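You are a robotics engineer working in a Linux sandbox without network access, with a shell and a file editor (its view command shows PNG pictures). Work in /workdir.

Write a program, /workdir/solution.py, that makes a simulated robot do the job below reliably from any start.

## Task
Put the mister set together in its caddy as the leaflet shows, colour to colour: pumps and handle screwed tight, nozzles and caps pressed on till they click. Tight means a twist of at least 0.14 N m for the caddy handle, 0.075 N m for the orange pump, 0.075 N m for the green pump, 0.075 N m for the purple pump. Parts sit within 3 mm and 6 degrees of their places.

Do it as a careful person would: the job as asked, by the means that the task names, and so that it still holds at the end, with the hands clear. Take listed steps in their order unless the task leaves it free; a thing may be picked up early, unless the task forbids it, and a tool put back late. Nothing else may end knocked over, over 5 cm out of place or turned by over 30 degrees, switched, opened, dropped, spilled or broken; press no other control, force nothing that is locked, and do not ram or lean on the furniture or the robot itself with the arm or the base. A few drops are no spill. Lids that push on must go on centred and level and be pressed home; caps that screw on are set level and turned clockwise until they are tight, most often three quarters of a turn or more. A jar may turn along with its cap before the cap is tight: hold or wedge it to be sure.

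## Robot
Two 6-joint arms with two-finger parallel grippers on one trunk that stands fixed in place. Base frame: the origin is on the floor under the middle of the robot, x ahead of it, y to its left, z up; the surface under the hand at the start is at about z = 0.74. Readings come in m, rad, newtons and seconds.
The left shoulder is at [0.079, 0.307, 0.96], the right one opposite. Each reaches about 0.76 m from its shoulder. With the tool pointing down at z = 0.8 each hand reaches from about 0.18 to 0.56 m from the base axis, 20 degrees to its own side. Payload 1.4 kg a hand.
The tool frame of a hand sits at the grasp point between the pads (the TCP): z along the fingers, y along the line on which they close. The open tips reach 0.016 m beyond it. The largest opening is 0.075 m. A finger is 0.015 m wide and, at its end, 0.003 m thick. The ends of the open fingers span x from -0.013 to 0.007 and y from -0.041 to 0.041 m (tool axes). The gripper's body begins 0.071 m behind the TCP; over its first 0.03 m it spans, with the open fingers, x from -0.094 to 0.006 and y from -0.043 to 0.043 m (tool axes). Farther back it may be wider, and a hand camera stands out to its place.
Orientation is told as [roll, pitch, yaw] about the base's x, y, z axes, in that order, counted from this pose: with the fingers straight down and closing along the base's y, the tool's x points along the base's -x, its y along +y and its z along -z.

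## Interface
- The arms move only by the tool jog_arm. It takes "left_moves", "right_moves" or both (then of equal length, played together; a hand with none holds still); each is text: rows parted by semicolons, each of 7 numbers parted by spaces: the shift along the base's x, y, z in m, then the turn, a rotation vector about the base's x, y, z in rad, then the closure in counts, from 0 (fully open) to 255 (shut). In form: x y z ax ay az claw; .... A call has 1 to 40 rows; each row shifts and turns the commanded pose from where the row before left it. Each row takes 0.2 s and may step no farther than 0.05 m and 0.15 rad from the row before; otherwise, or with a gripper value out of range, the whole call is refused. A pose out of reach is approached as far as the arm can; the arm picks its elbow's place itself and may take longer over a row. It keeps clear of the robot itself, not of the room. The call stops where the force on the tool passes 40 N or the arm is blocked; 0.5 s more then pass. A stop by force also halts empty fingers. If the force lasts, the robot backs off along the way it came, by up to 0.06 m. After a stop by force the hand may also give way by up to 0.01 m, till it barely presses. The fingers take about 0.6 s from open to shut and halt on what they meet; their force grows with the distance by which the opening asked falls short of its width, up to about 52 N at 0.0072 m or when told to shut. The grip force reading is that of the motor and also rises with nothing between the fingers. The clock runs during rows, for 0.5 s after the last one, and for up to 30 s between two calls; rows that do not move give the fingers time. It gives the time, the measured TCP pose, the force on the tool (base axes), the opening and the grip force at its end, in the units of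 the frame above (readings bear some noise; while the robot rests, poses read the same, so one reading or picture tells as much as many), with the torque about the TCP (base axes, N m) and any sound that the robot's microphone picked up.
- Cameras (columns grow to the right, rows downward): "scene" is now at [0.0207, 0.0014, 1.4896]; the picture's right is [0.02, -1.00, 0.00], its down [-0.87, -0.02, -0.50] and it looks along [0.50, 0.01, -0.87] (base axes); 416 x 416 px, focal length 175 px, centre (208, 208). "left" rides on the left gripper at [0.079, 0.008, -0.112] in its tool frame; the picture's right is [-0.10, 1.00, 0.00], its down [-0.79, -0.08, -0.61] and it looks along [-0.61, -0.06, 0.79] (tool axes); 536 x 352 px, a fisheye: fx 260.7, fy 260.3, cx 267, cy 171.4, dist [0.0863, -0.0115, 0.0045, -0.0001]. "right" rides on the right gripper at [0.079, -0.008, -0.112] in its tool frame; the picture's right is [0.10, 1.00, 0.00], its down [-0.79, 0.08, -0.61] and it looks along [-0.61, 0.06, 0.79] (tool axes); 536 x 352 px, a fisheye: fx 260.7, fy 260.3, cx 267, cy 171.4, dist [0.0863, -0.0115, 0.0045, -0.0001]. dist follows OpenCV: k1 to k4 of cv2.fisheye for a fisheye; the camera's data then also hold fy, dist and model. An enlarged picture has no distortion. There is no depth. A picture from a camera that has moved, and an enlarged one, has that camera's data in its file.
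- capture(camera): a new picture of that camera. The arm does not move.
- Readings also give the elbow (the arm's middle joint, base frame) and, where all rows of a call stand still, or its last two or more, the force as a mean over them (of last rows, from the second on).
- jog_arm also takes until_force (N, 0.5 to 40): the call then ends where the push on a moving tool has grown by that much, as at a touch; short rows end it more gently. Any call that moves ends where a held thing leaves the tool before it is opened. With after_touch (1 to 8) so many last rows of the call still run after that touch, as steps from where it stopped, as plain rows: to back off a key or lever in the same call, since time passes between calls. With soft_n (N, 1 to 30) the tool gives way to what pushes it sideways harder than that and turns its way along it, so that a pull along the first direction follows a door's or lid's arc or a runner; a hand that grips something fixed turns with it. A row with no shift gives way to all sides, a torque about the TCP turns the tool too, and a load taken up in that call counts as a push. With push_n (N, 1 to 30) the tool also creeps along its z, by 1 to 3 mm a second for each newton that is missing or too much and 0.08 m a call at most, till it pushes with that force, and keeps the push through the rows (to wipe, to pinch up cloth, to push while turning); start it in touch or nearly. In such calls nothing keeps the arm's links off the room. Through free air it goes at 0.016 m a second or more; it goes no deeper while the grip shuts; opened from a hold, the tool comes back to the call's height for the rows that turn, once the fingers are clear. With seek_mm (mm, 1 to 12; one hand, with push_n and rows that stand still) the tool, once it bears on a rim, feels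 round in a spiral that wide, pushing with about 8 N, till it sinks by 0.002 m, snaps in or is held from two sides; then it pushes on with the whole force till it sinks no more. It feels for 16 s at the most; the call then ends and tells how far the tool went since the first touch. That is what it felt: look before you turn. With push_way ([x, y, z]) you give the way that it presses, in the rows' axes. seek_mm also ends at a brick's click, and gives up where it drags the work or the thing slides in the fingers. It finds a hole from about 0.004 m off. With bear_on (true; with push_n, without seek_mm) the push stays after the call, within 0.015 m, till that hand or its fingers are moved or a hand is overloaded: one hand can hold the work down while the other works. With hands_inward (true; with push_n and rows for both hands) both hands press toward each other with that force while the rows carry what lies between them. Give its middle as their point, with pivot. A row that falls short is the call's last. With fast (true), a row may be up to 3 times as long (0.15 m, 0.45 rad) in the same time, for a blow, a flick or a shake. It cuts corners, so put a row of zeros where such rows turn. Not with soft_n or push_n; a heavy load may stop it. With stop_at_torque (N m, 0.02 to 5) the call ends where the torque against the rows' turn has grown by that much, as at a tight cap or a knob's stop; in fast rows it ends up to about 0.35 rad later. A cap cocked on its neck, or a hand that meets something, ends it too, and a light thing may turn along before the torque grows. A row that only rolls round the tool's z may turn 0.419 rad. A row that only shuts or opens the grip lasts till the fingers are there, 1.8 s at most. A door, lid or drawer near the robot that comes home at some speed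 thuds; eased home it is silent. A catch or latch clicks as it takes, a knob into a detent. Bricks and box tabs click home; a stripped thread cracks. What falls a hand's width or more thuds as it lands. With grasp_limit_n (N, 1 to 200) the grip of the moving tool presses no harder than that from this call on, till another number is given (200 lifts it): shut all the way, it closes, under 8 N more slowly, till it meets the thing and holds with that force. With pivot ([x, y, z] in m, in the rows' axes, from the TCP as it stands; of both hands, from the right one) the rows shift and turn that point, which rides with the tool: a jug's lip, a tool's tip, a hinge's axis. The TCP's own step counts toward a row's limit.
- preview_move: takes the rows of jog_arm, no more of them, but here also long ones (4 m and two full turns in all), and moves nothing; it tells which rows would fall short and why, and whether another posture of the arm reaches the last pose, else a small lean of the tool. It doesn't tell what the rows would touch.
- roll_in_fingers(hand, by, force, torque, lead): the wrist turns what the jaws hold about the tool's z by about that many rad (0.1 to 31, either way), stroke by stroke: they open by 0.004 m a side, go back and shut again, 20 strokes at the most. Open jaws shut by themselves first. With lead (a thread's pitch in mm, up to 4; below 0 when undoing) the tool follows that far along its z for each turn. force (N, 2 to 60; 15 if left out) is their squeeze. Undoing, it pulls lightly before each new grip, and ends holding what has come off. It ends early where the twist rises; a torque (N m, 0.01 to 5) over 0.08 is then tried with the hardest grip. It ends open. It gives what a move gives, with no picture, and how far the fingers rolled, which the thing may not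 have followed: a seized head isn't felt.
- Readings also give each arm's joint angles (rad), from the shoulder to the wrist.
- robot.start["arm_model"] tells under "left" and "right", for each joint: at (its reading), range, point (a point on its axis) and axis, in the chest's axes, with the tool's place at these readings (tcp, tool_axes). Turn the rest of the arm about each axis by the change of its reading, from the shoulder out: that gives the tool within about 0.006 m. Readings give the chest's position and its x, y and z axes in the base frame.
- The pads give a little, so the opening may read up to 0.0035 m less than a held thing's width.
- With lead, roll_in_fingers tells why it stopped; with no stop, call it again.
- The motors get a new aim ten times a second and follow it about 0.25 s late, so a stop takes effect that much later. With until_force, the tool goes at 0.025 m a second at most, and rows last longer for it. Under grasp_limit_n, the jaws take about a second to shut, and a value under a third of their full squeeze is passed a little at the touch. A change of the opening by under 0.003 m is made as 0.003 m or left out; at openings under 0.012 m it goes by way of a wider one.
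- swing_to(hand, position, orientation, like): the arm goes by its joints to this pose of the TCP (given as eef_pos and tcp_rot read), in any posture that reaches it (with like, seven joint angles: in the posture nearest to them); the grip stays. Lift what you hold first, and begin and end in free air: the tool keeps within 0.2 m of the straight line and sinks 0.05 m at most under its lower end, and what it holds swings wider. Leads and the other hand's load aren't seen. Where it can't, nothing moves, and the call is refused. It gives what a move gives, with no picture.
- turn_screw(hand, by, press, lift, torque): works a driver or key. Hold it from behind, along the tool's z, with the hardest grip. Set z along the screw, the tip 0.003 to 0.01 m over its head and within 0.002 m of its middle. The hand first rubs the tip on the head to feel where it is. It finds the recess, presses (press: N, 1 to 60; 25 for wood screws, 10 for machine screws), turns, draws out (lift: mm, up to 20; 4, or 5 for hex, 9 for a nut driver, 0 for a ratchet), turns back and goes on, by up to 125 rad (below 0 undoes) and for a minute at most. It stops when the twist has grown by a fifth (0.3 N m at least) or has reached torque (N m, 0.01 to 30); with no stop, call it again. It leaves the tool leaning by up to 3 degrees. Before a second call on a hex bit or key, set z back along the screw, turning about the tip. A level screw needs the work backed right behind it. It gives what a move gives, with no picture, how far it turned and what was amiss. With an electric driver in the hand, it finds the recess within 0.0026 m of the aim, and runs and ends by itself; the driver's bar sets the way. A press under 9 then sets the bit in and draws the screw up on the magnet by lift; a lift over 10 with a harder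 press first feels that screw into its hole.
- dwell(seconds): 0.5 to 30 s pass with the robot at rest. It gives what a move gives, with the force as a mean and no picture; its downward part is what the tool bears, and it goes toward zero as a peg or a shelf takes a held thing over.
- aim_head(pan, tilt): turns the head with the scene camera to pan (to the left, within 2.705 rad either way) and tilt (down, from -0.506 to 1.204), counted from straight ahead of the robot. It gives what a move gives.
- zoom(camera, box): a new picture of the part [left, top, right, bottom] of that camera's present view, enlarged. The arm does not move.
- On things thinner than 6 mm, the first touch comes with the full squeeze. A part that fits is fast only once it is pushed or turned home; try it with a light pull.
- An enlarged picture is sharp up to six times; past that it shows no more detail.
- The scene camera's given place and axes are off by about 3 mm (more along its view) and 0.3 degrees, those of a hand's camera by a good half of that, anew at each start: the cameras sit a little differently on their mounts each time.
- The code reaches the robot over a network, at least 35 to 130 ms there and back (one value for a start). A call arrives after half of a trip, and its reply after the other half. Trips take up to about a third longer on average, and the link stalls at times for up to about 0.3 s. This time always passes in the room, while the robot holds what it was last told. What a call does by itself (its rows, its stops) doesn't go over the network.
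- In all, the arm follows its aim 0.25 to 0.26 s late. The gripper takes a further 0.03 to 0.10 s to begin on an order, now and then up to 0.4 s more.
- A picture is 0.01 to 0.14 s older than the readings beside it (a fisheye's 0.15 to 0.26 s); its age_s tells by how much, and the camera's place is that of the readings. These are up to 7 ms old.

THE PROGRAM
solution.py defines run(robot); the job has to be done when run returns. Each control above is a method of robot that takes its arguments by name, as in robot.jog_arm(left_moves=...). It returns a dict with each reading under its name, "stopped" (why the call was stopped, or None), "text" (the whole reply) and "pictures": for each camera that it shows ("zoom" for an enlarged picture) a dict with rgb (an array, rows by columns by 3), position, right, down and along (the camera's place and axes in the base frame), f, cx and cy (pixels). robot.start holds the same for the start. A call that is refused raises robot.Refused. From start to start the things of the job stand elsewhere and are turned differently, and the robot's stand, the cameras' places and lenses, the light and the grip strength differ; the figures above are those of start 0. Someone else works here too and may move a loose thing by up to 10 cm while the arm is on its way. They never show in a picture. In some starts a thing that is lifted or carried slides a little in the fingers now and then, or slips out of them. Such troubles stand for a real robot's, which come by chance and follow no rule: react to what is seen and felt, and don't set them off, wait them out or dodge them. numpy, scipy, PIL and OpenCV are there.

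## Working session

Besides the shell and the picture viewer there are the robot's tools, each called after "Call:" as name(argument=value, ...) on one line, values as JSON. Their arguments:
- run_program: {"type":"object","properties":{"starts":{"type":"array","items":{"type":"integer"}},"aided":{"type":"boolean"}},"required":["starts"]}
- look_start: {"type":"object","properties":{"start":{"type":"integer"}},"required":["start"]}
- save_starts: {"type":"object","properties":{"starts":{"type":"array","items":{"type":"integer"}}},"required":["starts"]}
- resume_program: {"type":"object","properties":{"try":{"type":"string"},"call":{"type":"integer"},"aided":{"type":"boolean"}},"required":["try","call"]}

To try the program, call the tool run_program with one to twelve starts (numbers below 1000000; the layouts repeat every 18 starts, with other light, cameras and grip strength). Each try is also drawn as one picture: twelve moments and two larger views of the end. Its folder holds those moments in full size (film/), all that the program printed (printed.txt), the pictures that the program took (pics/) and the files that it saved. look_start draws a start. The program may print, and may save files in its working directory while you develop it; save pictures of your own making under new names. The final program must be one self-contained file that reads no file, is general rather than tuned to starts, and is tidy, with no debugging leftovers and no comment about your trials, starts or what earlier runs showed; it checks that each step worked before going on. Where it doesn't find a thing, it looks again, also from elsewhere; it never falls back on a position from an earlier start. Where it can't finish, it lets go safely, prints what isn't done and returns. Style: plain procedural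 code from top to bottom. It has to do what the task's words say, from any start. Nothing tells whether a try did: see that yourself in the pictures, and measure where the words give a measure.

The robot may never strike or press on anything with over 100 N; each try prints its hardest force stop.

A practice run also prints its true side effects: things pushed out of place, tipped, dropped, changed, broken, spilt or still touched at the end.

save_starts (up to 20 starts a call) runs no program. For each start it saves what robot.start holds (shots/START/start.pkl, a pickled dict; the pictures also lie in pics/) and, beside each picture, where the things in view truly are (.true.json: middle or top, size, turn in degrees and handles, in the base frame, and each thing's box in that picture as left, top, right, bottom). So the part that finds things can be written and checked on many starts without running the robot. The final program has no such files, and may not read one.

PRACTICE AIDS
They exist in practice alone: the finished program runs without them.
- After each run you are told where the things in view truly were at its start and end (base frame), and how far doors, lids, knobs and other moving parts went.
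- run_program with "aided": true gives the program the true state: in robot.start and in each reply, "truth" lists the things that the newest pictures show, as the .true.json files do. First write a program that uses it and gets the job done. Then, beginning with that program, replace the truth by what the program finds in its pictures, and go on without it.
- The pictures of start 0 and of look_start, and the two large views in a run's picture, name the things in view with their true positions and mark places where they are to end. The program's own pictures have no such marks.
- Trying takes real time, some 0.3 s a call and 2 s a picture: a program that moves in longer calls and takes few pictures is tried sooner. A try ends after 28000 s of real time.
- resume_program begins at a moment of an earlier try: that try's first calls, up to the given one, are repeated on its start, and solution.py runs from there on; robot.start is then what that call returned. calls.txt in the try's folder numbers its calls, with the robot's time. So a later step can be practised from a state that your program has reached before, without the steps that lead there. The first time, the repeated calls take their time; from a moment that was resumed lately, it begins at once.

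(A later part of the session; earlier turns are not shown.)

View /workdir/tmp/m.png

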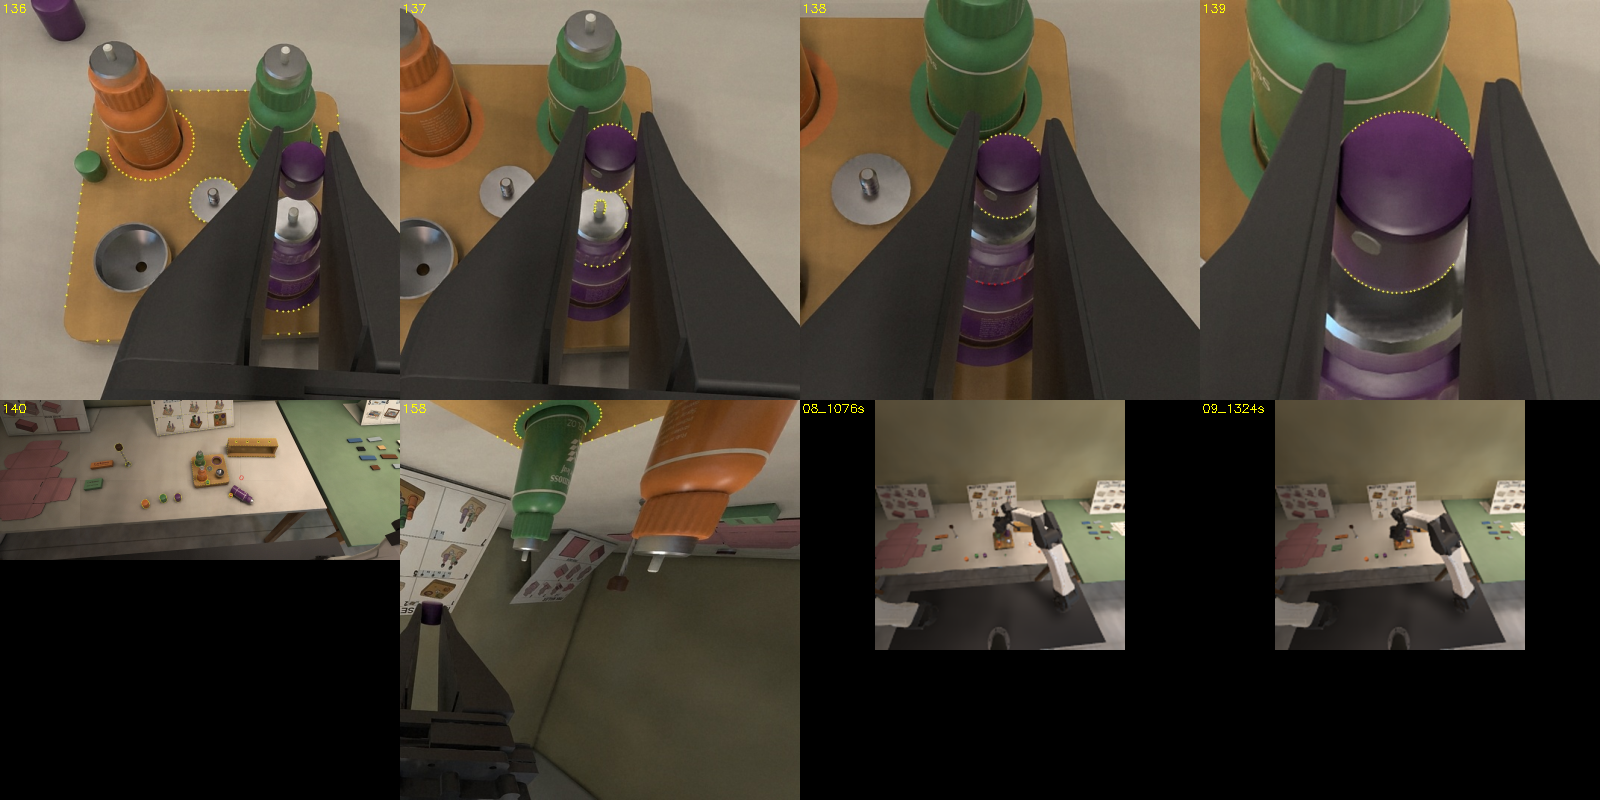

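```bash
cd /workdir && wc -l src/*.py
```

```text
    72 src/dev.py
    65 src/devhook.py
    41 src/kin.py
   236 src/p1_geometry.py
   166 src/p2_motion.py
   143 src/p3_shapes.py
   193 src/p4_vision.py
    87 src/p5_calibration.py
   156 src/p6_planning.py
   478 src/p7_survey.py
   444 src/p8_handling.py
   548 src/p9_assembly.py
    33 src/vis.py
  2662 total
```

```bash
cd /workdir && cat src/p7_survey.py
```

```text
# ---------------------------------------------------------------- finding things in a picture

AREA = np.array([[0.17, -0.52], [0.88, 0.52]])  # ahead and to the left, as the head faces at the start
TILE = 76
# For each colour, against the table's white: the range of hue, the least chroma and the most brightness.
TINTS = {'orange': (0.35, 0.95, 0.25, 1), 'green': (2.15, 2.95, 0.16, 1), 'purple': (-1.4, -0.65, 0.16, 1),
         'wood': (0.95, 1.5, 0.2, 1), 'brown': (0.1, 0.95, 0.1, -0.5), 'steel': (-4, 4, 0, -0.3)}
# The parts in the order in which they are put in, with their kinds and colours.
PARTS = {'funnel': ('funnel', 'steel'),
         **{'%s %s' % (colour, kind): (kind, colour) for kind in ('bottle', 'pump', 'nozzle', 'cap') for colour in COLOURS},
         'handle': ('handle', 'brown')}
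STEPS = ('funnel', 'bottle', 'pump', 'nozzle', 'cap', 'handle')


def overview():
    """One sharp picture of the work area, pieced together from enlarged pictures of the scene camera."""
    lens, pose = world['lens']['scene'], camera_now('scene')
    whole = {'to camera': inverse(pose), 'f': lens['f'], 'centre': np.array([lens['cx'], lens['cy']])}
    corners = list(itertools.product(*AREA.T, (world['table'], world['table'] + 0.06)))
    corners = project(whole, apply(world['facing'], corners))
    size = np.array(lens['rgb'].shape[1::-1])
    counts = np.minimum(np.ceil(np.ptp(corners, axis=0) / TILE), size // TILE).astype(int)
    first = np.clip((corners.min(0) + corners.max(0) - counts * TILE) / 2, 0, size - counts * TILE).astype(int)
    tiles = [[world['robot'].zoom(camera='scene', box=[int(v) for v in (left, top, left + TILE, top + TILE)])['pictures']['zoom']
              for left in first[0] + TILE * np.arange(counts[0])] for top in first[1] + TILE * np.arange(counts[1])]
    corner = tiles[0][0]
    return with_shades({'camera': 'scene', 'rgb': np.vstack([np.hstack([tile['rgb'] for tile in row]) for row in tiles]),
                        'f': corner['f'], 'centre': np.array([corner['cx'], corner['cy']]) - 0.5,
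                        'eye': pose[:3, 3], 'to camera': inverse(pose)})


def tint(view, colour):
    """Which pixels have a colour."""
    if 'tints' not in view:
        shades = np.log(view['smooth'] + 4) - view['white']
        warm, yellow = shades[..., 0] - shades[..., 1], shades[..., 1] - shades[..., 2]
        hue, chroma, bright = np.arctan2(yellow, warm), np.hypot(warm, yellow), shades.mean(2)
        view['tints'] = {name: ((hue > low) & (hue < high) & (chroma > least) & (bright < most)).astype(np.float32)
                         for name, (low, high, least, most) in TINTS.items()}
        view['tints']['steel'] *= chroma < 0.25
        even = cv2.morphologyEx(bright, cv2.MORPH_GRADIENT, np.ones((5, 5), np.uint8)) < 0.25
        view['tints']['white'] = ((chroma < 0.1) & (bright > -0.75) & even).astype(np.uint8)
        view['tints']['orange'] += view['tints']['wood'] * (view['smooth'][..., 0] > 245)  # glare turns orange yellow
    return view['tints'][colour]


def in_area(points):
    local = apply(inverse(world['facing']), points)[..., :2]
    return ((local > AREA[0]) & (local < AREA[1])).all(-1)


def table_grid(spacing):
    ahead, left = np.meshgrid(*(np.arange(low, high, spacing) for low, high in AREA.T))
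    return apply(world['facing'], np.c_[ahead.ravel(), left.ravel(), np.full(ahead.size, world['table'])])


def outside(outline_points, points):
    """How far points lie outside an outline, seen from above; below zero inside it."""
    return np.array([-cv2.pointPolygonTest(outline_points, (float(x), float(y)), True) for x, y, _ in points])


def find_table(view):
    """The outline of the table's top: the largest white stretch in a picture."""
    mask = cv2.morphologyEx(tint(view, 'white'), cv2.MORPH_OPEN, np.ones((9, 9), np.uint8))
    border = max(cv2.findContours(mask, cv2.RETR_EXTERNAL, cv2.CHAIN_APPROX_NONE)[0], key=cv2.contourArea)[::5, 0]
    points = on_level(view, border, world['table'])
    return cv2.convexHull(points[~behind_arms(view, points), :2].astype(np.float32))


def colour_marks(kind):
    """Points on a block with the colour that they have (weight 1) or lack (weight -1)."""
    if kind == 'caddy':
        marks = [(colour, ring([*place, RING_TOP], 22 * MM, 0.012)[0], 1) for colour, place in SOCKETS.items()]
        return marks + [('wood', np.vstack([ring([*FUNNEL_HOLE, CADDY_TOP], r, 1)[0] for r in (0.014, 0.028)]), 1)]
    if kind == 'rack':
        along = np.linspace(-0.105, 0.105, 8)
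        return [('wood', np.array([(x, y, z) for y in along for x, z in ((-0.034, 0.008), (-0.016, 0.07), (0.016, 0.07))]), 1),
                ('wood', np.array([(x, y, z) for y in along for x, z in ((-0.052, 0), (0.036, 0.07))]), -1)]
    pictures = [(0, y, z) for y in (-0.112, -0.136, -0.16) for z in (0.022, 0.05, 0.078)] + [(0, y, 0.032) for y in (-0.02, 0, 0.02)]
    paper = [(0, y, z) for y in (-0.19, -0.08, -0.05, 0.06) for z in (0.02, 0.05, 0.08)]
    return [('wood', np.array(pictures), 1), ('wood', np.array(paper), -1)]


def find_block(view, kind, spots, yaws):
    """The pose near one of the spots and yaws at which a block best shows in a picture, and how well it shows."""
    others = [thing for thing in others_than(kind) if thing['state'] == 'loose']
    for thing in others:
        spots = spots[distance_to(thing, spots + UP * 0.005) > 0.03]
    lean = turn([0, LEAFLET_LEAN if kind == 'leaflet' else 0, 0])
    scores = np.zeros((len(yaws), len(spots)))
    for colour, points, weight in colour_marks(kind):
        blurred = cv2.GaussianBlur(tint(view, colour), (0, 0), 2.5)
        for k, yaw in enumerate(yaws):
            scores[k] += weight * sample(blurred, project(view, spots[:, None] + apply(turn(UP * yaw) @ lean, points))).mean(1)
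    best = (0.0, None)
    for _ in range(8):
        k, j = np.unravel_index(np.argmax(scores), scores.shape)
        scores[np.ix_(np.cos(yaws - yaws[k]) > 0.99, length(spots - spots[j]) < 0.02)] = -1
        frame = shift(spots[j]) @ turn(UP * yaws[k])
        solids = others_than(kind) if kind != 'caddy' else others + carried_by_caddy(frame)
        pose, share, _ = fit(view, [(kind, np.eye(4))], frame @ lean, frame, [0.01, 0.01, 0, 0, 0, 0.1], 0.01, solids)
        if share > best[0]:
            best = (share, pose)
    return best


def carried_by_caddy(pose):
    """The parts that have been set, as they would stand with the caddy at a pose."""
    return [dict(thing, pose=pose @ inverse(things['caddy']['pose']) @ thing['pose'])
            for thing in things.values() if thing['state'] != 'loose']


def at_rest(kind, point, yaw, tilt):
    """The pose of a part that rests on a level top, with the middle of its coloured stretch over a point of that top."""
    z, r = SHAPES[kind]['profile'].T
    pose = turn(UP * yaw) @ turn([0, tilt, 0])
    over = apply(pose, UP * SHAPES[kind]['coloured'].mean()) * [1, 1, 0]
    return shift(point - over + UP * (r * np.sin(tilt) - z * np.cos(tilt)).max()) @ pose


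def colour_share(view, name, pose):
    """How well a picture shows a part's colour where it would be at a pose, and not beside it."""
    kind, colour = PARTS[name]
    axis, radius = coloured_axis(kind, pose, 7), SHAPES[kind]['radius']
    coloured = 0.0
    for part in (0.6, 0.9):
        inner = (axis[1:-1, None] + ring(0, part * radius, 1)[0] @ pose[:3, :3].T).reshape(-1, 3)
        inner = inner[in_picture(view, project(view, inner)) & ~hidden(view, inner, others_than(name), MM)]
        if len(inner) >= 10:
            tinted = sample(tint(view, colour), project(view, inner)[None]).mean()
            coloured = max(coloured, min(1.0, tinted / 0.6) * min(1.0, 0.7 + len(inner) / 150))
    across = unit(np.cross(pose[:3, 2], view['eye'] - axis[3])) * (radius + 4 * MM)
    spills = sample(tint(view, colour), project(view, axis + np.array([across, -across])[:, None])).mean() * (kind != 'funnel')
    return coloured * (1 - 0.5 * spills)


def fit_resting(view, name, pose, reach, doubt, known=False):
    """Fit a resting part to a picture, within reach of a pose that is off by about doubt.

    Gives how well its lines and its colour show, and its pose. Clear lines alone will do for a part known to be there.
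    """
    kind = PARTS[name][0]
    frame = shift(coloured_axis(kind, pose)[0]) @ turn(UP * heading(pose[:, 2]))
    spread = [doubt, doubt] + ([1.3 * MM, 0, 0.03, 30 * doubt] if is_lying(pose) else [1 * MM, 0.003, 0.003, 0])
    pose, share, _ = fit(view, [(kind, np.eye(4))], pose, frame, spread, reach, others_than(name))
    return share * max(colour_share(view, name, pose), 0.9 * known * share ** 2), pose


def forget(name):
    """Take a part off the map that is not where it was, and may have fallen."""
    del things[name]
    world['fallen'].add(name)


def footholds(view, points, fallen):
    """Where parts rest that would be at these points on the table: there, on the rack's plate, or on the caddy."""
    feet = np.c_[points[:, :2], np.full(len(points), world['table'])]
    slopes = (view['eye'] - points) / (view['eye'] - points)[:, 2:]
    for kind, height in (('rack', RACK_PLATE), ('caddy', CADDY_TOP))[:1 + fallen]:
        if kind in things:
            on_it = distance_to(things[kind], feet + slopes * height - UP * height / 2) < 0
            feet[on_it] += slopes[on_it] * height
    return feet


def blobs(view, name, height, beyond):
    """The footholds of the clearest unexplained patches of a part's colour and size, taken to be at a height over them.

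    They may lie so far beyond the outline of the table.
    """
    kind, colour = PARTS[name]
    middle = on_level(view, np.array(view['rgb'].shape[1::-1]) / 2, world['table'] + height)
    size = SHAPES[kind]['radius'] * view['f'] / np.clip(apply(view['to camera'], middle)[2], 0.1, 1.5)
    mask = cv2.resize(tint(view, colour), None, fx=0.5, fy=0.5, interpolation=cv2.INTER_AREA)
    strength = cv2.GaussianBlur(mask, (0, 0), 0.3 * size) - cv2.GaussianBlur(mask, (0, 0), 0.8 * size)
    window = np.ones((int(size / 2) * 2 + 1,) * 2, np.uint8)
    rows, columns = np.nonzero((strength >= cv2.dilate(strength, window)) & (strength > 0.12))
    pixels, fallen = 2 * np.c_[columns, rows][np.argsort(-strength[rows, columns])] + 0.5, name in world['fallen']
    feet = footholds(view, on_level(view, pixels, world['table'] + height), fallen)
    feet = feet[in_area(feet) & (outside(world['top'], feet) < beyond)]
    return feet[~hidden(view, feet + UP * height, others_than(name), 0.0)][:5 + 3 * fallen]


def guesses(view, name):
    """Poses from which to fit a part: as it usually rests and, once it has gone missing, as it may have fallen."""
    kind = PARTS[name][0]
    poses = []
    if kind == 'funnel' and 'rack' in things:
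        poses = [things['rack']['pose'] @ shift([0, y, FUNNEL_IN_RACK]) for y in RACK_HOLES]
    for tilt in SHAPES[kind]['tilts'][:None if name in world['fallen'] else 1 - bool(poses)]:
        height = coloured_axis(kind, at_rest(kind, np.zeros(3), 0, tilt))[0, 2]
        for foot in blobs(view, name, height, 0.01 if view['camera'] == 'scene' else 0.2):
            poses += [at_rest(kind, foot, yaw, tilt) for yaw in (np.arange(0, 6.28, 0.35) if np.sin(tilt) > 0.5 else [0])]
    return poses


def find_part(view, name, poses):
    """Of some rough poses, the one from which a part best fits a picture without standing in something else."""
    kind = PARTS[name][0]
    reach, best = 0.8 * SHAPES[kind]['radius'], (0.0, None)
    for _ in range(2):
        for pose in poses:
            score, pose = fit_resting(view, name, pose, reach, reach)
            axis = coloured_axis(kind, pose, 3)
            if distance_to(things['caddy'], axis[1] - UP * CADDY_TOP) < 0:
                score *= 0.8  # the caddy's rings have the parts' colours
            if score > best[0] and all(distance_to(other, axis).min() > 4 * MM for other in others_than(name)):
                best = (score, pose)
        if best[0] < 0.35 or not is_lying(best[1]):
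            break
        poses = [about(coloured_axis(kind, best[1])[0], turn(UP * yaw)) @ best[1] @ shift(UP * along * reach)
                 for yaw in (-0.1, 0, 0.1) for along in (-0.7, 0, 0.7)]
    return best


def out_of_sight(view, thing, others):
    """Whether other things hide most of a part's coloured stretch."""
    return hidden(dict(view, camera='scene'), coloured_axis(thing['kind'], thing['pose'], 5), others, 2 * MM).mean() > 0.7


def refit_resting(view, name):
    """Fit a part on the map to a picture, or find it nearby; forget it if it does not show though it should.

    Tells whether the part is in the picture's sight.
    """
    thing = things[name]
    if out_of_sight(view, thing, others_than(name)):
        return False
    score, pose = fit_resting(view, name, thing['pose'], 6 * MM, 2.5 * MM, True)
    if score < 0.7 or length(coloured_axis(thing['kind'], pose - thing['pose'])[0]) > 5 * MM:
        score, pose = max((score - 0.05, pose), find_part(view, name, [pose] + guesses(view, name)), key=lambda found: found[0])
    if score < 0.45:
        forget(name)
        raise Trouble('the %s is not where it was' % name)
    thing['pose'] = pose
    return True


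def find_parts(view, names, hints=None):
    """Add those of the named parts that a picture shows, the clearest first; hints are likely poses for some of them."""
    tried = {}
    for needed in (0.82, 0.7, 0.6) if view['camera'] != 'scene' else (0.82, 0.72):
        for name in sorted(names, key=lambda name: -SHAPES[PARTS[name][0]]['radius']):
            if name not in things:
                if name not in tried or tried[name][0] != len(things):
                    tried[name] = (len(things), *find_part(view, name, (hints or {}).get(name, []) + guesses(view, name)))
                _, score, pose = tried[name]
                if score > needed:
                    things[name] = new_thing(PARTS[name][0], pose, PARTS[name][1])
                    say('  found', name, '%.2f' % score, pose[:3, 3] * 1000, pose[:3, 2])


def find_clutter(view):
    """Take patches of colour that nothing known explains for low boxes."""
    mask = cv2.morphologyEx(sum(tint(view, colour) for colour in COLOURS), cv2.MORPH_OPEN, np.ones((5, 5), np.uint8))
    count, labels, stats, _ = cv2.connectedComponentsWithStats((mask[::3, ::3] > 0).astype(np.uint8))
    for label in range(1, count):
        if 30 < stats[label, cv2.CC_STAT_AREA] < 1000:
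            points = on_level(view, 3 * np.argwhere(labels == label)[:, ::-1], world['table'] + 0.012)
            points = points[~hidden(view, points, things.values(), 3 * MM)]
            if len(points) > 30:
                middle, size, angle = cv2.minAreaRect(points[:, :2].astype(np.float32))
                boxes = np.array([[(0, 0, 0.01), (size[0] / 2, size[1] / 2, 0.01)]])
                things['clutter %d' % label] = new_thing('clutter', standing_at([*middle, np.radians(angle)], world['table']), None, boxes)


def find_blocks(view):
    """Find the caddy, the rack and the leaflet, unless they still are where they were."""
    facing = heading(world['facing'][:, 0])
    spots = table_grid(0.008)
    spots = spots[in_picture(view, project(view, spots))]
    wooden = sample(cv2.GaussianBlur(tint(view, 'wood'), (0, 0), 12), project(view, spots + UP * 0.02)[None])[0] > 0.15
    for kind, where, yaws, needed in (('caddy', spots[wooden], np.arange(0, 6.28, 0.14), 0.65),
                                      ('rack', spots[wooden], facing + np.arange(-1.57, 1.57, 0.07), 0.5),
                                      ('leaflet', spots, facing + np.arange(-0.7, 0.7, 0.07), 0.45)):
        share = 0.0
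        if kind in things:
            pose = things[kind]['pose']
            pose, share, _ = fit(view, [(kind, np.eye(4))], pose, shift(pose[:3, 3]), [0.01, 0.01, 0, 0, 0, 0.1], 0.01, others_than(kind))
        if share < needed + 0.1 and len(where):
            share, pose = max((share, pose if share else None), find_block(view, kind, where, yaws), key=lambda found: found[0])
        say('  block', kind, '%.2f' % share)
        if share > needed and kind == 'caddy' and kind in things:
            set_caddy(pose)
        elif share > needed:
            things[kind] = new_thing(kind, pose)
    if 'caddy' not in things:
        raise Trouble('the caddy is not to be seen')


def drop_the_gone(view):
    """Forget loose parts that a picture should show but does not, and follow those that have shifted."""
    for name in [name for name in PARTS if name in things and things[name]['state'] == 'loose']:
        thing = things[name]
        axis = coloured_axis(thing['kind'], thing['pose'], 5)
        if in_picture(view, project(view, axis)).all() and not hidden(view, axis, others_than(name), 3 * MM).any():
            score, pose = fit_resting(view, name, thing['pose'], 8 * MM, 8 * MM)
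            if score < 0.55 and not thing.get('out of sight'):
                forget(name)
            elif score > 0.8 and length(pose[:3, 3] - thing['pose'][:3, 3]) > 8 * MM:
                thing['pose'] = pose


# ---------------------------------------------------------------- surveying the table

def missing():
    return [name for name in PARTS if name not in things]


def field():
    """The outline of the stretch on which the things of the job stand, and which therefore is table."""
    feet = [middle_of(thing)[None, :2] for name, thing in things.items() if name in PARTS and thing['state'] != 'held']
    feet += [apply(things[kind]['pose'], CORNERS * BLOCKS[kind][0, 1])[:, :2] for kind in ('caddy', 'rack') if kind in things]
    world['feet'] = cv2.convexHull(np.vstack([world.get('feet', feet[0]), *feet]).astype(np.float32))[:, 0]
    return world['feet']


def look_onto(points, weights, radius, axis=UP):
    """A picture from the hand's camera that can best see some points, as nearly along an axis as may be."""
    middle = np.average(points, 0, weights)
    best = (0.0, None, None)
    for hand in HANDS:
        for q, eye in zip(*viewpoints(hand, middle, (0.22, 0.3, 0.38), 0.03)):
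            clear = ~hidden({'camera': 'scene', 'eye': eye}, points, [t for t in things.values() if t['boxes'] is not None
                                                                      or distance_to(t, middle) > 0.005], 2 * MM)
            score = (weights @ clear) * (1 + abs(unit(eye - middle) @ axis)) / np.sqrt(length(eye - middle)) / (1 + 0.05 * q[5] ** 2)
            if score > best[0]:
                best = (score, hand, q)
    return look_from(best[1], best[2], middle, radius) if best[0] else None


def behind_arms(view, points):
    """Which points the robot's arms hide from the scene camera."""
    joints = [np.vstack([arm['point'][0], chain(arm, arm['q'])[1]]) for arm in arms.values()]
    links = np.vstack([np.linspace(own[:-1], own[1:], 8).reshape(-1, 3) for own in joints])
    return (length(np.cross(links - view['eye'], unit(points - view['eye'])[:, None])) < 0.06).any(1)


def unexplained(view, colour):
    """Points on the table at which a picture shows a colour that no known thing accounts for."""
    pixels = 4 * np.argwhere(cv2.erode(tint(view, colour), np.ones((3, 3), np.uint8))[::4, ::4] > 0)[:, ::-1]
    points = on_level(view, pixels, world['table'] + 0.012)
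    points = points[in_area(points)]
    return points[~hidden(view, points, [t for t in things.values() if t['colour'] == colour or t['kind'] in ('caddy', 'leaflet')], 4 * MM)]


def hiding_places(view, name):
    """Points at which a part that a picture does not show may be, and how likely each is."""
    kind, colour = PARTS[name]
    height = coloured_axis(kind, at_rest(kind, np.zeros(3), 0, SHAPES[kind]['tilts'][0]))[0, 2]
    points = table_grid(0.012) + UP * height
    covered = hidden(view, points, others_than('leaflet'), -1 * MM) & (outside(world['top'], points) < 0)
    points = points[covered | behind_arms(view, points) | ~in_picture(view, project(view, points))]
    points = points[np.min([distance_to(thing, points) for thing in things.values()], axis=0) > 3 * MM]
    traces, patches = unexplained(view, colour), blobs(view, name, height, 0.2) + UP * height
    traces = traces[outside(field(), traces) < 0.03]
    traces = traces[::len(traces) // 200 + 1]
    weights = np.r_[np.ones(len(points)), np.full(len(traces), min(5.0, 60 / (len(traces) + 1))), np.full(len(patches), 25.0)]
    points = np.vstack([points, traces, patches])
    return points, weights * np.exp(-np.maximum(outside(field(), points), 0) / 0.08)


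def hunt(name, points, weights, count):
    """Look for a part with the hands' cameras, at the likeliest points first."""
    for _ in range(count):
        if name in things or not len(points):
            return
        near = length(points[:, None] - points[weights > 0.2 * weights.max()]) < 0.07
        near = near[:, np.argmax(weights @ near)]
        view = look_onto(points[near], weights[near], 0.13)
        if view:
            sought = missing()
            find_parts(view, sought)
            for found in set(sought) & set(things):
                things[found].update({'out of sight': True, 'seen closely': True})
            weights = weights * np.where(in_picture(view, project(view, points), 20) & ~hidden(view, points, things.values(), MM), 0.02, 1)
        weights[near] *= 0.4


def close_view(name, radius, axis=UP):
    """A picture of a part from close by."""
    middle = coloured_axis(things[name]['kind'], things[name]['pose'])[0]
    view = look_onto(np.vstack([middle, ring(middle, 0.02, 1)[0]]), np.r_[6.0, np.ones(12)], radius, axis)
    if not view:
        raise Trouble('neither camera gets a view of the %s' % name)
    return view


def look_closely(name):
    """Tell from close by how a part rests."""
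    view, thing = close_view(name, 0.09), things.pop(name)
    find_parts(view, missing(), {name: [thing['pose']]})
    if name not in things:
        world['fallen'].add(name)
        raise Trouble('the %s is not where it seemed to be' % name)
    things[name].update({'out of sight': thing.get('out of sight'), 'seen closely': True})


def shows_mouth(view, kind, pose, end):
    """Whether a picture shows an opening in a part's end at a height along its axis."""
    inner, outer = (sample(view['shades'], project(view, apply(pose, ring(UP * end, MOUTHS[kind] + off, 1)[0]))[None])[0]
                    for off in (-1.1 * MM, 1.1 * MM))
    say('   mouth %.3f' % np.median(length(inner - outer)), np.sort(length(inner - outer)))
    return np.median(length(inner - outer)) > 0.1


def find_mouth(name):
    """Tell which way a nozzle or cap points, by looks from above and along its axis."""
    thing = things[name]
    kind, height = thing['kind'], SHAPES[thing['kind']]['height']
    turns = [(0, 0)] + [(yaw, np.pi / 2) for yaw in np.linspace(0, np.pi, 12, endpoint=False)]
    scores, axis = np.zeros(len(turns)), UP
    for count in range(4):
        view = close_view(name, thing['extent'] + 12 * MM, 10 * axis)
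        foot = middle_of(thing) - UP * (SHAPES[kind]['radius'] if is_lying(thing['pose']) else height / 2)
        fits = [fit_resting(view, name, at_rest(kind, foot, yaw, tilt), 8 * MM, 5 * MM) for yaw, tilt in turns]
        scores += [score for score, _ in fits]
        score, pose = fits[np.argmax(scores)]
        axis, facing = pose[:3, 2], unit(view['eye'] - foot) @ pose[:3, 2]
        say('   mouth view', count, 'facing %.2f' % facing, scores)
        if score < 0.5:
            break
        thing['pose'] = pose
        if abs(facing) > (0.5 if is_lying(pose) and count else 0.9 - 0.08 * count):
            if shows_mouth(view, kind, pose, height * (facing > 0)) == (facing > 0):
                thing['pose'] = pose @ about(thing['middle'], turn([0, np.pi, 0]))
            thing.update({'way up': thing['pose'][:3, 2], 'seen closely': True})
            say('   way up', thing['way up'])
            return
    forget(name)
    raise Trouble('the %s does not show which way it points' % name)


def survey(names, count):
    """Bring the map of the table up to date, and look from elsewhere for those of the named parts that do not show."""
    for hand in HANDS:
        park(hand)
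    view = overview()
    for name in [name for name in things if name.startswith('clutter')]:
        del things[name]
    world['top'] = find_table(view)
    find_blocks(view)
    drop_the_gone(view)
    find_parts(view, missing())
    for name, places in [(name, hiding_places(view, name)) for name in names if name not in things]:
        hunt(name, *places, count)
    find_clutter(view)


def scene_caddy(near):
    """The caddy's pose as the scene camera sees it near a pose."""
    pose, share, _ = fit(look('scene', near[:3, 3], 0.15), [('caddy', np.eye(4))], near, near, [0.02, 0.02, 0, 0, 0, 0.1], 0.02,
                         others_than('caddy'))
    if share < 0.6:
        raise Trouble('the caddy has moved')
    return pose


def get_ready():
    """Map the table, calibrate both arms on the caddy, and bring the scene camera into line with them."""
    world.update({'sightings': [], 'scene fix': np.eye(4), 'table': 0.74})
    world.pop('feet', None)
    things.clear()
    for arm in arms.values():
        arm['errors'] = USUAL_ERRORS.copy()
    survey([], 0)
    seen = scene_caddy(things['caddy']['pose'])
    for hand in HANDS:
        sight_caddy(hand, 8)
    park(HANDS[-1])
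    if length(six_of(inverse(seen) @ scene_caddy(seen)) * [1, 1, 1, 0, 0, 0.1]) > 1.5 * MM:
        raise Trouble('the caddy has moved')
    world['scene fix'] = things['caddy']['pose'] @ inverse(seen)
    for thing in others_than('caddy'):
        thing['pose'] = world['scene fix'] @ thing['pose']
    survey(PARTS, 3)
```

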